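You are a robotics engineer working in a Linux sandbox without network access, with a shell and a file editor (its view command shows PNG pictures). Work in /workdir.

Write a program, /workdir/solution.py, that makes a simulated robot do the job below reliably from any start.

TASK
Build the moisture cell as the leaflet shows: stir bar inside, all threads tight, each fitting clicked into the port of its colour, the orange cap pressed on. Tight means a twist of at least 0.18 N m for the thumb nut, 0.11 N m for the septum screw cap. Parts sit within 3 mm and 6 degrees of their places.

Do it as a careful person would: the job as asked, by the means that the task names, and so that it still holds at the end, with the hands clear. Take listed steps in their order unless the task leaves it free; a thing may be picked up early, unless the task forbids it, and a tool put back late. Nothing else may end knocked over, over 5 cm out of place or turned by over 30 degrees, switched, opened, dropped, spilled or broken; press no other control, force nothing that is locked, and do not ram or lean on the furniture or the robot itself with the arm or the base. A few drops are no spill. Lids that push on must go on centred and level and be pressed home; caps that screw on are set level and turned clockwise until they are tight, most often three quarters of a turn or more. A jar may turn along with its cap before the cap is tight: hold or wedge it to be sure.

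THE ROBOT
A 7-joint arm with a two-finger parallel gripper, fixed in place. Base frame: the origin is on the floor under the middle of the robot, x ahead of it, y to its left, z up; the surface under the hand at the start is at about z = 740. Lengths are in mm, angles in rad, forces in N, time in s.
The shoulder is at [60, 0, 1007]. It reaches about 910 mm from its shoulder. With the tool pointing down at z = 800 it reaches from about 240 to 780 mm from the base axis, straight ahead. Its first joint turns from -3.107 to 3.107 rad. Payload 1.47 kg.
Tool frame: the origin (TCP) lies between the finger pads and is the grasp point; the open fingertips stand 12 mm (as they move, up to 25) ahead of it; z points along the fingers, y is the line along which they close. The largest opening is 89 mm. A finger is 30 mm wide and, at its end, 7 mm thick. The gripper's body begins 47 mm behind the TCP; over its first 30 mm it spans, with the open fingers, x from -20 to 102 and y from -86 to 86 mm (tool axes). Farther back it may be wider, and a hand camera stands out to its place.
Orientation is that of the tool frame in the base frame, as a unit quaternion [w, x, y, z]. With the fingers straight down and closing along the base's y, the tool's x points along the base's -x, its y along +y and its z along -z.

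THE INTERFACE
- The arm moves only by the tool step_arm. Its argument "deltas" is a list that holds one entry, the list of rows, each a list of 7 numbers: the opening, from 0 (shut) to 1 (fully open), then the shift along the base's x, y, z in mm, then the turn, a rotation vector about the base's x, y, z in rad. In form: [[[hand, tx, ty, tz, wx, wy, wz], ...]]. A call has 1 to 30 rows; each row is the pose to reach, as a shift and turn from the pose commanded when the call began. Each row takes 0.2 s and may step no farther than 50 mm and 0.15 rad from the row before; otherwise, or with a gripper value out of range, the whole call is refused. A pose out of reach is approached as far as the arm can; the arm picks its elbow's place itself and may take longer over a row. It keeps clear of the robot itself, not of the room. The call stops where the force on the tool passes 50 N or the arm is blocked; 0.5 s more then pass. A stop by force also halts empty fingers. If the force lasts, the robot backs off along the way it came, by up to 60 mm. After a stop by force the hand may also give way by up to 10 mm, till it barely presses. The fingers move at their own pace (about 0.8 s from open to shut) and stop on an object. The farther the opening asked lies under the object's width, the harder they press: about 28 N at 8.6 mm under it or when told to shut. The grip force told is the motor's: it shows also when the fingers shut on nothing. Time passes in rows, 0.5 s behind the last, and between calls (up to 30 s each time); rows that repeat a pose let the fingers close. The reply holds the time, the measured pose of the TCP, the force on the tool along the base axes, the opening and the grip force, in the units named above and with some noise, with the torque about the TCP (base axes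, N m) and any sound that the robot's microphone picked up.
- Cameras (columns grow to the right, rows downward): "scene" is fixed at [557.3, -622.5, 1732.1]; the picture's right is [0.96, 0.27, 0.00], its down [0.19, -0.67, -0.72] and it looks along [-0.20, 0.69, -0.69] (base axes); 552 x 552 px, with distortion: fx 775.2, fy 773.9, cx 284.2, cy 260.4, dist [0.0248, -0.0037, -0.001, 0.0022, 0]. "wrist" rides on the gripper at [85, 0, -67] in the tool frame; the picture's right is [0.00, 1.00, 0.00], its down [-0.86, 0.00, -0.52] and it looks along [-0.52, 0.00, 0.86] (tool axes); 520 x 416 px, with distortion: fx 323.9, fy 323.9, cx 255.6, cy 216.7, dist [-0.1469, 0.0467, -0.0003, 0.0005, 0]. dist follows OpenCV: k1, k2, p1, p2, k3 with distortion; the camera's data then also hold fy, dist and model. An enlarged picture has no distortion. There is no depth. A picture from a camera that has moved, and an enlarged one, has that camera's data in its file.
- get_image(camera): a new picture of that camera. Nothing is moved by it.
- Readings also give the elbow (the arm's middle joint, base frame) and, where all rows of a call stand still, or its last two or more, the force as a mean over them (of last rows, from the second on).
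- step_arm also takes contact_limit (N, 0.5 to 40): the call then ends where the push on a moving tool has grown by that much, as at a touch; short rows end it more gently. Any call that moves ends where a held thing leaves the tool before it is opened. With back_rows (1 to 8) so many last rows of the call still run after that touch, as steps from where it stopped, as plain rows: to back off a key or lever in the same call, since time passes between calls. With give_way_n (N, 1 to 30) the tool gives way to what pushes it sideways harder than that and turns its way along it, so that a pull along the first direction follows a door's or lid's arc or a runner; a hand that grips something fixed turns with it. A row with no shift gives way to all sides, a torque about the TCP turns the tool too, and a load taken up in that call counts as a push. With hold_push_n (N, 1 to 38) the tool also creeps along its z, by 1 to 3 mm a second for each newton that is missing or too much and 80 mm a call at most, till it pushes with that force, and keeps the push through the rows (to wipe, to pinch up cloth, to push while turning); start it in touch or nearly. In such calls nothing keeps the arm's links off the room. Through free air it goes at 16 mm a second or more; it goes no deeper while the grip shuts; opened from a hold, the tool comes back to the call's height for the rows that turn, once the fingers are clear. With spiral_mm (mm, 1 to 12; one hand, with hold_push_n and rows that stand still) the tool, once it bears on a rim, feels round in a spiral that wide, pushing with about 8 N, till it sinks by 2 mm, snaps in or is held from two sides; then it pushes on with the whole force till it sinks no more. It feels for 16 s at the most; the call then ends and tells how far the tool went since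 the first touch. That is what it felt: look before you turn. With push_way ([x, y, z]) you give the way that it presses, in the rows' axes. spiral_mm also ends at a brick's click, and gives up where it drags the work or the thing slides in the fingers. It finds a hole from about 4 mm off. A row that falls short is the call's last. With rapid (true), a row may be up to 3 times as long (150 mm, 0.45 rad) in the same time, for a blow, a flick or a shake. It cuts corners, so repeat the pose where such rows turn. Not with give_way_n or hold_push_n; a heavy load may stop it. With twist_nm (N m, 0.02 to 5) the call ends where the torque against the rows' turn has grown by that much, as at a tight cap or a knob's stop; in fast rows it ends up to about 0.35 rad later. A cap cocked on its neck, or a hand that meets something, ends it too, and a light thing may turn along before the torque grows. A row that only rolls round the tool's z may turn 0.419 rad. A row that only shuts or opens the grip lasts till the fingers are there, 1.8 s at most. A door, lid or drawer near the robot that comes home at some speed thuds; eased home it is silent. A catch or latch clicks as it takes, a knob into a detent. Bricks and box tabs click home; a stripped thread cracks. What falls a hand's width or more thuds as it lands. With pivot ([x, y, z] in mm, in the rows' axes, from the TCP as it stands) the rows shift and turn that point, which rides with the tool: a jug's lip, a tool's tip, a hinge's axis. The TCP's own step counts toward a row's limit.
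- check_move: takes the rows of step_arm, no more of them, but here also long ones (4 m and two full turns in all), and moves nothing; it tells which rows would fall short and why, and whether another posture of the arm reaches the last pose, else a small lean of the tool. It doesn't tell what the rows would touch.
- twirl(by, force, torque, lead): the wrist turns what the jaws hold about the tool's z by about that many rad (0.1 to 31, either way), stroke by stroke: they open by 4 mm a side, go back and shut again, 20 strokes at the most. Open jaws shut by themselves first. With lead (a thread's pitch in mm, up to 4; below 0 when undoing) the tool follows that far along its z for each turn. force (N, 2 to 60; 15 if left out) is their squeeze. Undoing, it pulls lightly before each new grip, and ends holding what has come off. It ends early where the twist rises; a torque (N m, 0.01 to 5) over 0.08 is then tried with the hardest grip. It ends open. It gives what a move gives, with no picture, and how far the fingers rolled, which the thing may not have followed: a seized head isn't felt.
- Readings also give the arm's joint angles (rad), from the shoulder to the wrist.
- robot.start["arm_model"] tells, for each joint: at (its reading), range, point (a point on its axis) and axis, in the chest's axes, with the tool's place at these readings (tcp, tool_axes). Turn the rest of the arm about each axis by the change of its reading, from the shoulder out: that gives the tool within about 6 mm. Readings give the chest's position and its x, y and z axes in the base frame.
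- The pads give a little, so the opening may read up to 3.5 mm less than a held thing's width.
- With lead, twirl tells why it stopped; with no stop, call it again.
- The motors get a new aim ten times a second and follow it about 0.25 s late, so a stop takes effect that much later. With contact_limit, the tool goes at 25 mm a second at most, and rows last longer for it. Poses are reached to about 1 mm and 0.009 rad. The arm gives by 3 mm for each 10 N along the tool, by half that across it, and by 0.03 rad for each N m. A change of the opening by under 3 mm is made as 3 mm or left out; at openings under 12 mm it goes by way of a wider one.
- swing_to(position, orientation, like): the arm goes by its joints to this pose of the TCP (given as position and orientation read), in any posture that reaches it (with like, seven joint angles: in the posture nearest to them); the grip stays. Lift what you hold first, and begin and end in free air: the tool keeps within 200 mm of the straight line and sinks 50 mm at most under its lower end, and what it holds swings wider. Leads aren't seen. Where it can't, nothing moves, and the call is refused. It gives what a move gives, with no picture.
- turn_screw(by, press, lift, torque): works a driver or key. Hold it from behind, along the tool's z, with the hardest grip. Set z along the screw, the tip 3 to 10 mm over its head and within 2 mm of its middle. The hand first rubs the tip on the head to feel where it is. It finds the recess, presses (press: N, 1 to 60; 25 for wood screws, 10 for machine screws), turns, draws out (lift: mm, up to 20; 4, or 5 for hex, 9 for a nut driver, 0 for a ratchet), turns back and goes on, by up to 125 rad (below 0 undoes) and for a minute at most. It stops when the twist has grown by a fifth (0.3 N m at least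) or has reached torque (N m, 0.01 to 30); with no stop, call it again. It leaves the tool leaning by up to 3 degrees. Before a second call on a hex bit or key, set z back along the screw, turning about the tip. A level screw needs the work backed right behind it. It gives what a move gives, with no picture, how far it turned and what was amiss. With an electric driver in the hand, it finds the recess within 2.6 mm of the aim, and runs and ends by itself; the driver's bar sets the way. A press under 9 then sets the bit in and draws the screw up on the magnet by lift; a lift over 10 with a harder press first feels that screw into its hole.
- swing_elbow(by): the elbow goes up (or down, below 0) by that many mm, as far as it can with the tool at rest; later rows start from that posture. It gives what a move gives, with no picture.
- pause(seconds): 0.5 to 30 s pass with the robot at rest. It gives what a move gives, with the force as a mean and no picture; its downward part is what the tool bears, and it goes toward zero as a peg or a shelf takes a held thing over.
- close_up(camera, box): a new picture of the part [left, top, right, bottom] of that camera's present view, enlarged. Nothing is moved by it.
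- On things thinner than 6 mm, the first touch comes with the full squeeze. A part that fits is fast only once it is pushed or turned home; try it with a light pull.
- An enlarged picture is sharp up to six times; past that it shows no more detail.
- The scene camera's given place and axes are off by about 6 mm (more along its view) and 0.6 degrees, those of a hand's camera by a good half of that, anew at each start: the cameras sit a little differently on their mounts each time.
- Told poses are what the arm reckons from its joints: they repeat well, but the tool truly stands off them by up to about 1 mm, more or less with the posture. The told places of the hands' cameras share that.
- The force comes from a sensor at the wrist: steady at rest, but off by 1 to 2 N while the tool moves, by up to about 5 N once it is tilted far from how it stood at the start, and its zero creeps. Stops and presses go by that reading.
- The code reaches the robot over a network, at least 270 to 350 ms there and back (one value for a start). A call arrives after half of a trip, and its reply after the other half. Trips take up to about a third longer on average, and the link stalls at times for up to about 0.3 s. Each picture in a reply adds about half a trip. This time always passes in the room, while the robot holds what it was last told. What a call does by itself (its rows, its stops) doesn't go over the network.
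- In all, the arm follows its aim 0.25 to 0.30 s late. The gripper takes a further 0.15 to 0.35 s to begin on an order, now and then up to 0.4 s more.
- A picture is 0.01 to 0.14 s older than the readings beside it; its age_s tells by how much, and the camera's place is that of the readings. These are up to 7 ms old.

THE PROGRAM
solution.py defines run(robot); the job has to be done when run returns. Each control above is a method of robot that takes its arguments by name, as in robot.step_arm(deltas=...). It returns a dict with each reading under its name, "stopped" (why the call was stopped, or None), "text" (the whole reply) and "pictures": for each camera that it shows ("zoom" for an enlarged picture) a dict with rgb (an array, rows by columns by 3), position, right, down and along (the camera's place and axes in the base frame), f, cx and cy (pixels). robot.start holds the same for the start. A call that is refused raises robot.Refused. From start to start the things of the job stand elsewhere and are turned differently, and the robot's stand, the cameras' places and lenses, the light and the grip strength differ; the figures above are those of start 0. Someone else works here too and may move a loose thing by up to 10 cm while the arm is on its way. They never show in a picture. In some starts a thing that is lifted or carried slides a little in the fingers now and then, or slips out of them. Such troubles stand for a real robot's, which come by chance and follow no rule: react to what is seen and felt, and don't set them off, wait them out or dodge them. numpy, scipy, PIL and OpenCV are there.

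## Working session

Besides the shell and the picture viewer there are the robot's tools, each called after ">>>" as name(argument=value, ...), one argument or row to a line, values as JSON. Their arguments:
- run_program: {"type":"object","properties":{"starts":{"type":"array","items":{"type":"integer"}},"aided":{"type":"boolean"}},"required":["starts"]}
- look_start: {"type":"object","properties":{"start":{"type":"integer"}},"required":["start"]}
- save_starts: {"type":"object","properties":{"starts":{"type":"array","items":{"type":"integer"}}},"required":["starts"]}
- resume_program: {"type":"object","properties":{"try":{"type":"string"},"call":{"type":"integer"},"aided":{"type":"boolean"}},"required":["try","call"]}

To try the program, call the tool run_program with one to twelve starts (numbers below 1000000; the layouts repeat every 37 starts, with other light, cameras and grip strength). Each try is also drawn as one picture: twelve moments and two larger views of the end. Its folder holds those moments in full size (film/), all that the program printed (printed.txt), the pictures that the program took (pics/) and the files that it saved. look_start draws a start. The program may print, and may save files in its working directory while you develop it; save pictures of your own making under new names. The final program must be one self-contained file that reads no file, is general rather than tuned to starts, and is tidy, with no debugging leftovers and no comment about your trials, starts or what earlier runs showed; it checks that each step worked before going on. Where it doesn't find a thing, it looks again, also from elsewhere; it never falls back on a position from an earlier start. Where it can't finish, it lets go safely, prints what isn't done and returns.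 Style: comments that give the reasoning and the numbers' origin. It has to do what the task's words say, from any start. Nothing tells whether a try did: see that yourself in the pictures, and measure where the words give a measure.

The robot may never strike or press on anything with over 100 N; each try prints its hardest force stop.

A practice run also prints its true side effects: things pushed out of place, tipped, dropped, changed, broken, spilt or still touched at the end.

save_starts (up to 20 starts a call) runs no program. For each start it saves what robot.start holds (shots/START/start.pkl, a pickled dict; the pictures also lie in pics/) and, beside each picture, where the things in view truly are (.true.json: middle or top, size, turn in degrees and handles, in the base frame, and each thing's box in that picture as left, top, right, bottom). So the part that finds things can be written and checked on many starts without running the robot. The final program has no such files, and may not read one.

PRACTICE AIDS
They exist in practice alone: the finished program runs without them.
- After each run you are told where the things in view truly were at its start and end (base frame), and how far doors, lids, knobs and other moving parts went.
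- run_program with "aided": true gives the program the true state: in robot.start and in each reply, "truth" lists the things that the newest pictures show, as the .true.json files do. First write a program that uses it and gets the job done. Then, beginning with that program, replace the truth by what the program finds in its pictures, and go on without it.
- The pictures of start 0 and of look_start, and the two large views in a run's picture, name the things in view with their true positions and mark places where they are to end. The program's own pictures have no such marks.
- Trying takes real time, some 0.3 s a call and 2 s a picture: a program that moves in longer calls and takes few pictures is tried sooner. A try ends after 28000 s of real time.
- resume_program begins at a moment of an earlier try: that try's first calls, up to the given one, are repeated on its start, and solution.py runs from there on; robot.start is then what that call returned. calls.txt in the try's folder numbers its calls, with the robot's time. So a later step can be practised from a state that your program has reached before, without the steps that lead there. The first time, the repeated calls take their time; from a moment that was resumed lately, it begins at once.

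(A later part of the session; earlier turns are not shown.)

```bash
cd /workdir; cat src/50_bench*
```

```text
# ---------------------------------------------------------------- the bench and moving over it

BENCH_LEVEL = 740.0


@functools.cache
def husk(kind):
    """Points on the outside of a part, for keeping it clear of other things while it is carried."""
    return np.vstack([solid.edges(np.array([1e4, 0, 0]), 6)[0] for solid in kind.solids])


class Bench:
    """What is known to stand where."""

    def __init__(self, shoulder):
        self.level = BENCH_LEVEL
        self.base, self.leaflet = Thing(BASE), Thing(LEAFLET)
        self.stands = [Thing(kind) for kind in STANDS]
        self.parts = [Thing(kind) for kind in PARTS]
        self.column = Thing(Kind('robot', [Lathe([(-400, 100), (80, 100)])]), Pose(shoulder))

    def things(self):
        every = [self.base, self.leaflet, self.column, *self.stands, *self.parts]
        return [thing for thing in every if thing.pose is not None]

    def part(self, kind):
        return next(thing for thing in self.parts if thing.kind is kind)

    def gaps(self, points, need, skip=(), enough=40.0):
        """The gaps between balls (centres, radii) and all things but those to skip, up to `enough`."""
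        need = np.broadcast_to(need, points.shape[:-1]).ravel()
        cloud = points.reshape(-1, 3)
        gaps = np.full(len(cloud), float(enough))
        for thing in self.things():
            if thing in skip:
                continue
            reach = thing.kind.size + need.max() + enough
            k = np.flatnonzero(np.abs(cloud[:, 0] - thing.middle[0]) < reach)
            k = k[np.abs(cloud[k, 1] - thing.middle[1]) < reach]
            if len(k):
                own = thing.pose.local(cloud[k])
                near = thing.kind.hull.distance(own) - need[k] < gaps[k]
                k, own = k[near], own[near]
            for solid in thing.kind.solids if len(k) else ():
                gaps[k] = np.minimum(gaps[k], solid.distance(own) - need[k])
        return gaps.reshape(points.shape[:-1])

    def room(self, points, need, skip=()):
        return float(self.gaps(points, need, skip).min())

    def shapes(self, skip=()):
        return [(thing.kind.solids, thing.pose) for thing in self.things() if thing not in skip]

    def screens(self, eye, point, radius, skip=()):
        """The things that may hide a ball from the eye."""
        line, need = np.linspace(point, eye, 40), np.linspace(radius, 0, 40) + 5
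        return [(thing.kind.solids, thing.pose) for thing in self.things() if thing not in skip
                and (thing.kind.hull.distance(thing.pose.local(line)) < need).any()]

    def clearance(self, kind, pose):
        """How high over the bench the lowest point of a part is."""
        return pose.p[2] - kind.extent(-pose.R[2]) - self.level

    def dropped(self, kind, pose):
        return pose.shifted(-UP * self.clearance(kind, pose))

    def resting(self, kind, rest, point, yaw):
        """The pose of a thing that rests on the bench, or in the rack, with its middle over a point."""
        R = turn(UP * yaw) @ turn(EY * TILTS[rest])
        origin = RACK_TOP - kind.grip[1] if rest == 'racked' else 0 if rest == 'upright' else kind.extent(-R[2])
        return kind.placed([*point[:2], self.level + origin + R[2] @ kind.middle], R)


class Pilot:
    """Takes the hand, and what it carries, from place to place without touching anything."""

    def __init__(self, arm, bench):
        self.arm, self.bench, self.linkage = arm, bench, arm.linkage
        self.carried, self.seat = None, None  # the thing in the hand, and its pose in tool axes
        self.blocked = []  # tool poses on the way to which the hand has met something unforeseen

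    def gap(self, tool, q=None, width=None):
        """The least gap between the arm, with its load, and the bench or anything on it."""
        points, need = hand_points(round(self.arm.width if width is None else width))
        if self.carried:
            load = self.seat(husk(self.carried.kind))
            points, need = np.vstack([points, load]), np.concatenate([need, np.zeros(len(load))])
        points = tool(points)
        gap = min(self.bench.room(points, need, (self.carried,)), np.min(points[:, 2] - need) - self.bench.level)
        return gap if q is None else min(gap, self.limb_gap(q))

    def limb_gap(self, q):
        points, need = self.linkage.limbs(q)
        return min(self.bench.room(points, need, (self.carried, self.bench.column)),
                   np.min(points[:, 2] - need) - self.bench.level)

    def clear_way(self, a, b, margin):
        """Whether the straight way between two postures keeps a margin (mm) all along."""
        # No point of the hand moves by more than these many mm for each radian of a joint.
        length = np.abs(b - a) @ [800, 800, 500, 600, 250, 280, 130]
        return all(self.gap(self.linkage.pose(q), q) >= margin
                   for q in np.linspace(a, b, math.ceil(length / 45) + 2))

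    def raised(self, q, lift):
        """The posture with the tool lifted, and drawn in if it is far out; None if there is none."""
        tool = self.linkage.pose(q)
        inward = unit((self.linkage.shoulder - tool.p) * [1, 1, 0])
        postures, awkward = self.linkage.inverse([tool.shifted(UP * lift + inward * pull) for pull in (0, 50, 110)], q)
        return next((posture for posture, cost in zip(postures, awkward) if cost < np.inf), None)

    def headroom(self, tool, margin, width=None):
        """How far the tool has to rise to have a margin all round."""
        return next((lift for lift in range(0, 200, 15) if self.gap(tool.shifted(UP * lift), None, width) >= margin), 0)

    def rise(self, lift):
        if lift and (stopped := self.arm.shift(UP * lift)):
            raise Trouble(f'the hand stopped on its way up ({stopped})')

    def set_jaws(self, opening):
        """Opens or shuts the empty fingers, higher up if they have no room for that here."""
        self.rise(max(self.headroom(self.arm.pose, 8, width) for width in np.linspace(self.arm.width, opening, 4)))
        self.arm.grip(opening)

    def travel(self, goal, like):
        """Rises straight up till it is clear, swings over, and sinks straight down to the goal.

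        It ends in the posture for the goal that is nearest to the one given."""
        arm = self.arm
        (posture,), _ = self.linkage.inverse([goal], like)
        if norm(self.linkage.pose(posture).p - goal.p) > 3:
            raise Trouble('a pose is out of reach')
        self.rise(self.headroom(arm.pose, 24))
        drop = self.headroom(goal, 24)
        start, end = arm.posture, self.raised(posture, drop) if drop else posture
        for a, b in itertools.pairwise(self.route(start, posture if end is None else end)):
            # Short swings stay near the way that was checked.
            count = math.ceil(np.max(np.abs(b - a) / [0.9, 0.8, 1.0, 1.0, 1.5, 1.2, 3.2]))
            for q in np.linspace(a, b, count + 1)[1:]:
                try:
                    stopped = arm.swing(q)
                except Trouble:
                    self.linkage.shunned.append(like)
                    raise
                if stopped:
                    raise Trouble(f'the arm stopped on its way ({stopped})')
        if norm(goal.p - arm.pose.p) > 2 and (stopped := arm.move(goal)):
            raise Trouble(f'the hand stopped on its way down ({stopped})')

    def route(self, start, end):
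        """Postures from start to end between which the arm can swing freely, by the lowest way that is clear."""
        room = min(self.gap(self.linkage.pose(q), q) for q in (start, end)) - 3
        # Far out the tool is drawn in as it rises, so a first short lift may have to clear it for that.
        climbs = ((), (70,), (140,), (240,), (35, 140), (35, 240))
        lifted = functools.cache(lambda k, lift: self.raised((start, end)[k], lift))
        # The last resort leads by a posture with the hand drawn in, some 400 mm over the bench.
        hub = (start + end) / 2 * [1, 0, 0, 0, 0, 0, 1] + [0, -0.35, 0, 1.9, 0, 1.55, 0]
        for margin, via in ((20, []), (10, []), (10, [hub])):
            for up, down in sorted(itertools.product(climbs, climbs), key=lambda pair: sum(pair[0] + pair[1])):
                stops = [start, *(lifted(0, lift) for lift in up), *via, *(lifted(1, lift) for lift in down[::-1]), end]
                if all(q is not None for q in stops) and all(
                        self.clear_way(a, b, min(margin, room)) for a, b in itertools.pairwise(stops)):
                    return stops
        raise Trouble('no clear way was found')

    def go_to_any(self, poses):
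        """Goes to the easiest of some tool poses, the earlier ones preferred; tells if one was reached."""
        postures, awkward = self.linkage.inverse(poses)
        for k in np.argsort(awkward + 0.4 * np.arange(len(poses))):
            if awkward[k] < 5 and self.gap(poses[k], postures[k]) > 15:
                with contextlib.suppress(Trouble):
                    self.travel(poses[k], postures[k])
                    return True
        return False
```

```bash
cd /workdir; cat src/80_eyes*
```

```text
# ---------------------------------------------------------------- looking

SHIFTS = freedoms(np.eye(3))
LEVEL_SHIFTS = freedoms([EX, EY])


class Eyes:
    """Takes the hand camera round, and keeps the bench's record true."""

    def __init__(self, pilot):
        self.pilot, self.arm, self.bench = pilot, pilot.arm, pilot.bench
        self.finder = Finder(self.bench)
        self.bench_colour = None
        self.lost = {}  # for each part whose place is unknown, the point where it was last

    def wide_view(self, point, yaws, distance=450):
        """The bench round a point, with wide open fingers; None if no such view is in reach."""
        self.pilot.set_jaws(FULL_OPEN)
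        # With a pitch of 0.54 the camera looks straight down.
        poses = [self.arm.viewpoint(point, distance, yaw, pitch) for yaw in yaws for pitch in (0.54, 0.35, 0.7, 0.15)]
        return self.arm.look() if self.pilot.go_to_any(poses) else None

    def wide_views(self, stations, aside=0.0):
        """Views of places given in the base's frame, taken from the nearer end of the row on."""
        base = self.bench.base.pose
        points = [base([x, y, 0]) for x, y in stations]
        if norm(points[-1] - self.arm.pose.p) < norm(points[0] - self.arm.pose.p):
            points.reverse()
        views = [self.wide_view(point, [base.yaw + math.pi / 2 + aside]) for point in points]
        return [view for view in views if view]

    def first_glances(self):
        yield View(self.arm.robot.start['pictures']['scene'])
        shoulder = self.arm.linkage.shoulder * [1, 1, 0] + UP * self.bench.level
        for way in bearing(self.arm.pose.p - shoulder) + np.array([0, 0.7, -0.7, -1.4, -2.1]):
            if view := self.wide_view(shoulder + heading(way) * 480, [way], 480):
                yield view
                yield View(self.arm.call('get_image', camera='scene')['pictures']['scene'])

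    def get_bearings(self):
        """Finds the base and the leaflet, calibrates the hand camera on the base, and finds all else."""
        arm, bench = self.arm, self.bench
        bench.base.pose = next(filter(None, map(self.finder.find_base, self.first_glances())), None)
        if bench.base.pose is None:
            raise Trouble('the base was not found')
        # The fingers hide all but the middle 240 mm of the near side, so the stations are 220 apart.
        views = self.wide_views([(x, -35) for x in (-330, -110, 110, 330)])
        if len(views) < 2:
            raise Trouble('the bench could not be surveyed')
        base = bench.base.pose
        nearest = min(views, key=lambda view: norm(view.eye - base.p))
        guesses = [base.turned(turn(UP * yaw), base.p) for yaw in (-0.04, 0, 0.04)]
        base = fit([nearest], BASE.solids, search(nearest, BASE.solids, None, guesses, 35)[0], LEVEL_MOVES, (4, 2))[0]
        bench.base.pose = base
        self.finder.find_leaflet(views)
        arm.mount, bench.base.pose, agreement = calibrate(views + self.views_round_base(), base)
        if agreement < 0.5:
            raise Trouble('the hand camera could not be calibrated')
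        bench.level = bench.base.pose.p[2] - BASE_SINK
        self.finder.find_leaflet(views)
        for view in views:
            view.balance(bench.shapes())
        self.bench_colour = np.median([np.median(view.bench_colour.reshape(-1, 3), axis=0) for view in views], axis=0)
        self.finder.find_area(views)
        things = bench.parts[:10] + bench.stands + bench.parts[10:]
        self.identify(things, views, 1)
        rounds = self.rounds(views)
        while not all(thing.pose for thing in things) and (views := next(rounds, None)):
            self.identify(things, views)

    def views_round_base(self):
        """Close views of the base's ring and studs from all sides, upright and leaning."""
        arm, base = self.arm, self.bench.base.pose
        marks = base(np.vstack([solid.corners() for solid in BASE_MARKS]))
        outward = bearing(base.p - arm.linkage.shoulder)
        return [arm.look(marks, 15) for aside, pitch in ((-2.4, 0.1), (-1.4, 0.8), (0, 0.1), (1.4, 0.8), (2.4, 0.1))
                if self.pilot.go_to_any([arm.viewpoint(base([0, 10, 75]), distance, outward + aside, pitch)
                                         for distance in (215, 250, 290)])]

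    def identify(self, things, views, ways=4):
        """Looks in some views for those of the things that are missing, resting in up to so many ways."""
        for thing in things:
            if thing.pose is None:
                self.finder.find(thing, views, thing.kind.rests[:max(ways, 2 * (thing.kind is SIEVE))])

    def rounds(self, views=(), point=None):
        """Gives sets of wide views: one round a point, if there is one, then rows over the bench from other sides."""
        if point is not None:
            point = point * [1, 1, 0] + UP * self.bench.level
            outward = bearing(point - self.arm.linkage.shoulder)
            if view := self.wide_view(point, outward + np.array([0, 0.8, -0.8]), 380):
                view.balance(self.bench.shapes())
                yield [view]
        for stations, aside in (([(x, -110) for x in (-400, -200, 0, 200, 400)], 0.0),
                                ([(x, 110) for x in (-330, -110, 110, 330)], 0.5),
                                ([(x, 0) for x in (-420, -210, 0, 210, 420)], -0.7)):
            fresh = self.wide_views(stations, aside)
            for view in fresh:
                view.balance(self.bench.shapes())
            views = [*views[-4:], *fresh]
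            yield views

    def find_again(self, thing):
        """Looks for a part that isn't where it was: first round that place, then all over the bench.

        One that has fallen, or seems to be just where it was missed, may lean on something and is studied."""
        fell, likely, studied = thing in self.lost, None, []
        point, thing.pose = thing.middle if thing.pose else self.lost.get(thing), None
        if (lift := self.bench.level + 150 - self.arm.pose.p[2]) > 0:
            self.arm.shift(UP * lift)  # well over the part, wherever it now is
        for views in self.rounds(point=point):
            hunch = self.finder.find(thing, views, thing.kind.rests)
            if thing.pose and not fell and (point is None or norm((thing.middle - point)[:2]) > 12):
                break
            likely, thing.pose = likely or thing.pose, None
            for place, radius in ((hunch and hunch(thing.kind.middle), 35), (point, 70)):
                if thing.pose is None and place is not None and not any(
                        norm((place - other)[:2]) + radius < wide + 20 for other, wide in studied):
                    studied.append((place, radius))
                    self.study(thing, place, radius)
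            if thing.pose:
                break
        thing.pose = thing.pose or likely
        if thing.pose is None:
            raise Trouble(f'the {thing.kind.name} was not found')
        self.lost.pop(thing, None)

    def study(self, thing, point, radius):
        """Looks from three sides for a part that has fallen within a radius of a point."""
        self.pilot.set_jaws(FULL_OPEN)
        point, reach, views = np.array([*point[:2], self.bench.level + 15]), radius + thing.kind.size, []
        for _ in self.stations(point + [heading(spin) * radius / 2 for spin in SPINS[::2]], 170 + reach, (), 0.1):
            views.append(self.close_up(point[None], reach, ()))
            views[-1].balance(self.bench.shapes())
        if len(views) > 1:
            self.finder.find_fallen(thing, views, point, radius)
        for other in self.bench.parts if thing.pose else ():
            if (other is not thing and other.pose and self.bench.clearance(other.kind, other.pose) < 1
                    and norm(other.middle - thing.middle) < other.kind.size + thing.kind.size + 20):
                self.finder.recheck(other, views)

    def covered(self, tool, points, skip):
        """The share of some points that things hide from the camera while the tool is at a pose."""
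        eye = self.arm.camera_at(tool).p
        return np.mean(np.any([hidden(place.local(points), place.local(eye), solids)
                               for solids, place in self.bench.shapes(skip)], axis=0))

    def stations(self, points, distance, skip, pitch=-0.15, used=()):
        """Goes to see some points from three sides, less the directions that are used up; the clearest views first.

        Far out, or beside the leaflet, the views have to differ in pitch instead."""
        arm, used = self.arm, list(used)
        ranked = [(self.covered(tool, points, skip) + abs(extra), tool) for extra in (0, -0.5, 0.5)
                  for yaw in SPINS[::2] for tool in [arm.viewpoint(points.mean(0), distance, yaw, pitch + extra)]]
        poses = [tool for _, tool in sorted(ranked, key=lambda pair: pair[0])]
        while len(used) < 3:
            poses = [tool for tool in poses if all(angle_between(arm.camera_at(tool).axis, way) > 0.45 for way in used)]
            if not poses or not self.pilot.go_to_any(poses):
                return
            used.append(arm.camera_at(arm.pose).axis)
            yield

    def close_up(self, points, border, skip):
        """An enlarged picture of some points, with all things but those to skip as screens."""
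        view = self.arm.look(points, border)
        view.bench_colour = self.bench_colour
        middle = np.mean(points, axis=0)
        view.screens = self.bench.screens(view.eye, middle, np.linalg.norm(points - middle, axis=1).max(), skip)
        return view

    def inspect(self, thing):
        """Measures a loose part from close by; gives its pose, or None if it isn't within 12 mm."""
        kind, pose = thing.kind, thing.pose
        view = self.close_up(pose(husk(kind)), 18, (thing,))
        view.balance(self.bench.shapes())
        turns = leans(pose) or kind.period
        guesses = [pose.turned(turn(UP * yaw), thing.middle) for yaw in (np.linspace(-0.24, 0.24, 9) if turns else [0])]
        pose, _ = search(view, kind.solids, kind.skin, guesses, 12, 0.35)
        pose, share = fit([view], kind.solids, pose, LEVEL_MOVES if turns else LEVEL_SHIFTS)
        score = evidence([view], kind.solids, kind.skin, pose, 0.8)
        note('inspect', kind.name, pose.p - thing.pose.p, share, score, show=(view, kind.solids, pose))
        return pose if score > 0.2 and share > 0.36 else None

    def sight(self, host, view):
        """How far from its recorded place a fixed thing appears: the arm's own error differs from posture
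        to posture, by about 0.5 mm. Nought if the picture doesn't tell."""
        solids = BASE_MARKS if host.kind is BASE else host.kind.solids
        found, _ = search(view, solids, None, [host.pose], 2.0, 0.3)
        found, share = fit([view], solids, found, SHIFTS, (1.0, 0.6, 0.4, 0.3), (1, 1, 10))
        drift = (found.p - host.pose.p) * [1, 1, 0]
        note('sight', host.kind.name, found.p - host.pose.p, share, show=(view, solids, found))
        return drift if share > 0.45 and norm(drift) < 2.5 else np.zeros(3)

    def in_hand(self, view):
        """The carried part's pose in tool axes as a picture shows it, and how well its edges fit.

        The pads keep it in their middle plane, so it can slide and swing in that but hardly otherwise."""
        kind, tool = self.pilot.carried.kind, view.tool
        x, y, z = tool.R.T
        pose, moves = tool * self.pilot.seat, freedoms([x, y, z], [x, y, z])
        firm = 0.3 if kind in (LID, RING) else 20
        stiffness, fits = (0.3, 1, 0.3, firm, 0.3, firm), []
        # Parts slide down; the soft ring may also creep up between the pads.
        for slide, swing in itertools.product((0, 3, 7, -3, -7) if kind is RING else (0, 3, 7), (0, 0.1, -0.1)):
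            guess = pose.turned(turn(y * swing), tool(UP * 15)).shifted(-UP * slide)
            found, share = fit([view], kind.solids, guess, moves, (2, 1.2, 0.7, 0.4, 0.3), stiffness)
            fits.append((share - 0.008 * abs(slide) - 0.2 * abs(swing), found))
        share, pose = max(fits, key=lambda pair: pair[0])
        note('in hand', (tool.inverse() * pose).p - self.pilot.seat.p,
             rotvec_of((tool.inverse() * pose).R @ self.pilot.seat.R.T), share, show=(view, kind.solids, pose))
        return tool.inverse() * pose, share

    def stations_round(self, thing, pose):
        """Goes to look at a part on the cell from three sides, beginning where it is if the view is good."""
        arm, middle = self.arm, pose(thing.kind.middle)
        camera, used = arm.camera_at(arm.pose), []
        ray = middle - camera.p
        if arm.pose.axis[2] < -0.85 and norm(ray) < 260 and angle_between(camera.axis, ray) < 0.5:
            used.append(unit(ray))
            yield
        yield from self.stations(pose(husk(thing.kind)), 215, (thing,), used=used)

    def on_cell(self, thing, goal, host):
        """The pose in which a part stands at or over its place, from where the hand is; None if it isn't seen."""
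        kind = thing.kind
        view = self.close_up(goal(husk(kind)), 20, (thing, host))
        view.screens.append((kind.solids, goal))
        goal = goal.shifted(self.sight(host, view))
        view.screens = self.bench.screens(view.eye, goal(kind.middle), kind.size + 15, (thing,))
        # One picture hardly tells height from distance, but the small parts have next to no sideways play.
        sideways = 1 if kind in (GLASS, RING, LID) else 30
        poses = [fit([view], kind.solids, goal.shifted(UP * height), SHIFTS, (1.5, 0.8, 0.4, 0.3),
                     (sideways, sideways, 0.01))[0] for height in (0, 3, 6, 9, 13)]
        # Through the screw cap's hole the septum shows.
        skin = [np.char.replace(kind.skin[0], 'black', 'red'), kind.skin[1]] if kind is SCREW_CAP else kind.skin
        # Much of a part is hidden once it is built in, so what is in sight has to do.
        scores = [score * min(1, share / 0.2)
                  for _, score, share in (sweep(view, kind.solids, skin, pose, 0.4, 0.2) for pose in poses)]
        pose = poses[int(np.argmax(scores))]
        note('on cell', kind.name, pose.p - goal.p, np.array(scores), show=(view, kind.solids, pose))
        return pose if max(scores) > 0.2 else None

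    def bar_in_glass(self, glass):
        """Looks straight down into the glass; gives the pose of the stir bar on its floor, or None."""
        arm, floor = self.arm, glass.pose(UP * (GLASS_FLOOR + BAR.radius))
        for yaw in arm.pose.yaw + np.array([0, 1.6, -1.6]):
            if self.pilot.go_to_any([arm.viewpoint(floor, 250, yaw + aside, 0.54) for aside in (0, 0.5, -0.5, 1, -1)]):
                view = self.close_up(floor[None], 32, (glass,))
                view.screens = []
                lying = Pose(-EX * BAR.middle[2], turn(EY * math.pi / 2))
                pose, _ = search(view, BAR.solids, None, [upright(floor, spin) * lying for spin in SPINS[:12]], 18)
                pose, share = fit([view], BAR.solids, pose, LEVEL_MOVES)
                note('bar', pose(BAR.middle) - floor, share, evidence([view], BAR.solids, None, pose, 0.4),
                     show=(view, BAR.solids, pose))
                if share > 0.5:
                    return pose
        return None
```

```bash
cd /workdir; cat src/85_hands*
```

```text
# ---------------------------------------------------------------- handling

class Hands:
    """Takes parts up, brings them to their places, and presses and screws them home."""

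    def __init__(self, eyes):
        self.eyes, self.pilot, self.arm, self.bench = eyes, eyes.pilot, eyes.arm, eyes.bench
        self.hold, self.origin = None, None  # how the carried part is held, and the approach that took it
        self.plain = False  # whether the carried part showed plainly in the fingers when it was taken
        self.doubted = set()  # the parts that were once let go again because they looked wrong in the fingers

    @property
    def load(self):
        """The pose of the carried part."""
        return self.arm.pose * self.pilot.seat

    @property
    def holding(self):
        """The pads give by up to 3.5 mm; empty fingers go on to the opening asked, 8 mm or more under the width."""
        return self.arm.width > self.hold.width - 4.5

    def check_hold(self):
        if not self.holding:
            raise Trouble(f'the {self.pilot.carried.kind.name} slipped out of the fingers')

    def feel_down(self, distance, limit=4.0, stride=5.0):
        """Sinks till it has gone so far or the push has grown by the limit; gives how much was left to go."""
        end = self.arm.pose.p[2] - distance
        self.arm.shift(-UP * distance, stride=stride, contact_limit=limit)
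        return self.arm.pose.p[2] - end

    def push(self, force, point, home):
        """Pushes down through a point, harder and harder, till it clicks, the tool has sunk to the height
        `home` or the force is reached; then takes the load off. Side forces would jam a plug, so each step
        also undoes those that it feels."""
        arm = self.arm
        for _ in range(16):
            if arm.clicked or arm.pose.p[2] < home or arm.wrench[2] > force - 1.5:
                break
            arm.bear(min(max(arm.wrench[2], 0) + 6, force), point)
        note('pushed', arm.pose.p[2] - home, arm.wrench, arm.clicked)
        arm.bear(0, point)

    def feel_round(self):
        """Finds an opening on whose rim the carried part has caught."""
        self.arm.rows(np.zeros((2, 6)), hold_push_n=8, spiral_mm=3, push_way=[0, 0, -1])
        self.arm.bear(0, self.load.p)

    def take(self, thing, hold, taking):
        """Grasps a part after a close look at it. If it has moved, records that and tells so with False."""
        arm, pilot = self.arm, self.pilot
        thing.pose = taking.pose
        pilot.set_jaws(taking.opening)
        tool, points = thing.pose * hold.tool, thing.pose(husk(thing.kind))
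        above = tool.shifted(UP * pilot.headroom(tool, 10))
        lookouts = [above.shifted(-tool.axis * back) for back in (30, 15, 0)]
        postures, awkward = arm.linkage.inverse(lookouts, taking.posture)
        k = next((k for k in (0, 1) if awkward[k] < np.inf and pilot.gap(lookouts[k], postures[k]) > 8), 2)
        hidden_from_lookout = self.eyes.covered(lookouts[k], points, (thing,)) > 0.4
        if hidden_from_lookout:
            next(self.eyes.stations(points, 215, (thing,), 0.1), None)
        else:
            pilot.travel(lookouts[k], taking.posture)
        pose = self.eyes.inspect(thing)
        if pose is None:
            self.eyes.find_again(thing)
            return False
        moved = np.linalg.norm(pose(husk(thing.kind)) - points, axis=1).max()
        thing.pose, tool = pose, pose * hold.tool
        if moved > 4 or (moved > 1.2 and np.isinf(source(pilot, thing).tightness([tool], taking.opening)[0])):
            return False
        if hidden_from_lookout:
            pilot.travel(lookouts[k], taking.posture)
        self.origin = Approach(pose, taking.posture, taking.opening)
        self.close_on(thing, hold, tool, above.p[2] - tool.p[2])
        # The part can have been moved since the close look, and yet have come between the fingers.
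        _, share = self.eyes.in_hand(self.eyes.close_up(self.load(husk(thing.kind)), 12, ()))
        self.plain = share > 0.45 and thing.kind is not BAR
        if share < 0.35 and thing not in self.doubted:
            self.doubted.add(thing)
            self.let_go(taking.opening, pose)
            return False
        return True

    def close_on(self, thing, hold, tool, height):
        """Comes down from a height to a tool pose, and shuts the fingers on the part there."""
        arm, tip = self.arm, UP * tips_ahead(hold.width)
        arm.move(tool.shifted(UP * height))
        arm.settle(tool.shifted(UP * height), tip, 0.7)
        left = self.feel_down(arm.pose.p[2] - tool.p[2])
        if left > 2.5:
            self.pilot.blocked.append(tool)
            raise Trouble(f'the fingers met something on their way to the {thing.kind.name}')
        arm.settle(tool.shifted(UP * max(left, 0)), tip, 0.7)
        arm.grip(max(hold.width - 10, 0) if hold.width > 22 else 0)
        if not -4.5 < arm.width - hold.width < 2:
            self.pilot.blocked.append(tool)
            arm.grip(self.origin.opening)
            raise Trouble(f'the fingers did not close on the {thing.kind.name}')
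        # Shutting has drawn the part into the middle between the pads.
        seat = arm.pose.inverse() * thing.pose
        anchor = hold.tool(tip)
        self.pilot.carried, self.pilot.seat, self.hold = thing, seat.shifted(-EY * seat(anchor)[1]), hold
        thing.pose = None

    def carry(self, placing, height, host=None):
        """Carries the part to a height over the pose that an approach gives, and looks how it sits in the
        fingers. Gives that pose as the same picture has it, so that the camera's errors cancel."""
        pilot, kind = self.pilot, self.pilot.carried.kind
        tool = (placing.pose * pilot.seat.inverse()).shifted(UP * height)
        pilot.travel(tool, placing.posture)
        self.check_hold()
        view = self.eyes.close_up(np.vstack([self.load(husk(kind)), placing.pose(husk(kind))]), 15, (host,))
        seat, share = self.eyes.in_hand(view)
        if share > 0.45:
            # A swing of under 0.025 rad is within the fit's scatter.
            swung = norm(rotvec_of(seat.R @ pilot.seat.R.T)) > 0.025 or kind is LID
            pilot.seat = seat if swung else pilot.seat.shifted(seat(kind.middle) - pilot.seat(kind.middle))
        elif share < 0.3 and self.plain and pilot.carried not in self.doubted:
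            self.doubted.add(pilot.carried)
            self.lay_aside()
            raise Trouble(f'the {kind.name} has swung round in the fingers')
        if host is None or kind is LID:  # the lid hides the studs
            return placing.pose
        view.screens.append((kind.solids, self.load))
        return placing.pose.shifted(self.eyes.sight(host, view))

    def aim(self, goal, height, point=(0, 0, 0)):
        """Brings a point of the carried part exactly over its goal; tells whether nothing was in the way."""
        tool = goal.shifted(UP * height) * self.pilot.seat.inverse()
        if self.arm.move(tool, 5, contact_limit=7):
            return False
        self.arm.settle(tool, self.pilot.seat(point), 0.3)
        self.arm.tare()
        return True

    def left(self, goal):
        """How far the carried part still stands over its goal."""
        self.check_hold()
        return self.load.p[2] - goal.p[2]

    def let_go(self, opening, pose):
        """Opens the fingers on a part that then rests in a pose, and rises clear of it."""
        arm, pilot, thing = self.arm, self.pilot, self.pilot.carried
        arm.grip(opening)
        for left in reversed(range(3)):
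            pilot.carried, thing.pose = None, pose
            arm.shift(UP * 12, stride=2.5)  # rubber rides up with a pad at a quick start
            self.rise()
            if thing.kind is not RING or not self.clinging(thing):
                return
            if left:
                self.peel_off(pose)
        arm.grip(0)
        raise Trouble(f'the {thing.kind.name} clings to a finger')

    def clinging(self, thing):
        """Whether a part that was let go has come up with one of the pads; then it counts as carried again."""
        pilot, seat, aside = self.pilot, self.pilot.seat, (self.arm.width - self.hold.width) / 2
        view = self.eyes.close_up(self.load(husk(thing.kind)), 15, (thing,))
        for side in (1, -1, 0):
            pilot.carried, pilot.seat = thing, seat.shifted(EY * side * aside)
            pilot.seat, share = self.eyes.in_hand(view)
            if share > 0.5:
                thing.pose = None
                return True
        pilot.carried = None
        return False

    def peel_off(self, pose):
        """Lays a clinging part down in a pose and leans the hand, which draws the pad's corners off it in turn."""
        arm = self.arm
        self.aim(upright(pose.p, self.load.yaw), 12)
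        self.feel_down(12, stride=2.5)
        # The pad's lower corner, 14 mm from its middle, stays at its height.
        leaning = [arm.pose.turned(turn(arm.pose.R[:, 1] * lean), arm.pose(UP * tips_ahead(arm.width))).shifted(UP * 5)
                   for lean in (0.4, -0.4)]
        self.pilot.carried = None
        arm.move(max(leaning, key=lambda tool: self.pilot.gap(tool.shifted(UP * 10))), 1.5, contact_limit=4)

    def rise(self):
        self.pilot.rise(max(30, self.pilot.headroom(self.arm.pose, 24)))

    def set_down(self, placing):
        """Sets the carried part on the bench, or back into the stand that it came from."""
        points = placing.pose(husk(self.pilot.carried.kind))
        entry = next((lift for lift in range(0, 80, 4) if self.bench.room(points + UP * lift, 0) > 0), 0)
        self.carry(placing, entry + 25)
        self.aim(placing.pose, entry + 6)
        self.feel_down(entry + 9, stride=2.5)
        self.let_go(placing.opening, placing.pose)

    def lay_aside(self):
        """Lowers a part that hangs in the fingers in some unknown way till it touches the open bench, and lets go."""
        arm, thing = self.arm, self.pilot.carried
        reach, tips = 2 * thing.kind.size, tips_ahead(self.hold.width)
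        if self.pilot.go_to_any([tool_down(spot + UP * (tips + reach), arm.pose.yaw + spin)
                                 for spot in free_spots(self.pilot, self.eyes.finder, thing) for spin in SPINS[::6]]):
            self.feel_down(arm.pose.p[2] - tips - self.bench.level - 2, stride=2.5)
            self.eyes.lost[thing] = arm.pose.p
            arm.grip(self.origin.opening)
            self.pilot.carried = None
            arm.shift(UP * (reach + 30), stride=10)

    def shove(self, thing, tool, posture, shift):
        """Slides a part over the bench with the shut fingers, which come down behind it at a tool pose."""
        arm = self.arm
        self.pilot.set_jaws(0)
        above = tool.shifted(UP * self.pilot.headroom(tool, 10))
        self.pilot.travel(above, posture)
        arm.settle(above, UP * tips_ahead(0), 0.7)
        self.pilot.blocked.append(tool)  # should the part stay where it is, the next try is another one
        if self.feel_down(arm.pose.p[2] - tool.p[2]) < 2.5:
            start = arm.pose.p
            arm.shift(shift + unit(shift) * 4, stride=5, contact_limit=6)
            arm.shift(-unit(shift) * 3)
            self.eyes.lost[thing], thing.pose = thing.middle + arm.pose.p - start, None
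        self.rise()

    def press(self, thing, pose):
        """Presses a part home from above with the shut fingertips: harder than the pads' friction would allow."""
        arm, kind = self.arm, thing.kind
        site = Site(self.pilot, kind, pose, (thing,), (0,))
        tips = UP * (kind.height + tips_ahead(0))
        holds = [Hold(tool_down(tips + EX * aside, 0), 0, 0) for aside in (0, 4, -4, 7, -7)]
        hold, coming = next(((hold, coming) for hold in holds if (coming := site.approach(hold)).pose), (None, None))
        if hold is None:
            raise Trouble(f'there is no room to press on the {kind.name}')
        self.pilot.set_jaws(0)
        above = (coming.pose * hold.tool).shifted(UP * 16)
        self.pilot.travel(above, coming.posture)
        arm.settle(above, UP * tips_ahead(0), 0.7)
        arm.tare()
        self.feel_down(19, stride=2.5)
        # The stiffest push fits take 45 N, and the robot stops itself at 50.
        self.push(45, pose(UP * kind.height), above.p[2] - 19)
        self.rise()

    def twirl(self, angle, lead, torque):
        """Turns a threaded part clockwise; gives how far, and whether the twist rose to the torque."""
        reply = self.arm.call('twirl', by=angle, force=15, torque=torque, lead=lead)
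        self.arm.opening = self.arm.width + 0.3
        return abs(reply['fingers rolled']), 'torque asked' in (reply['stopped'] or '')
```

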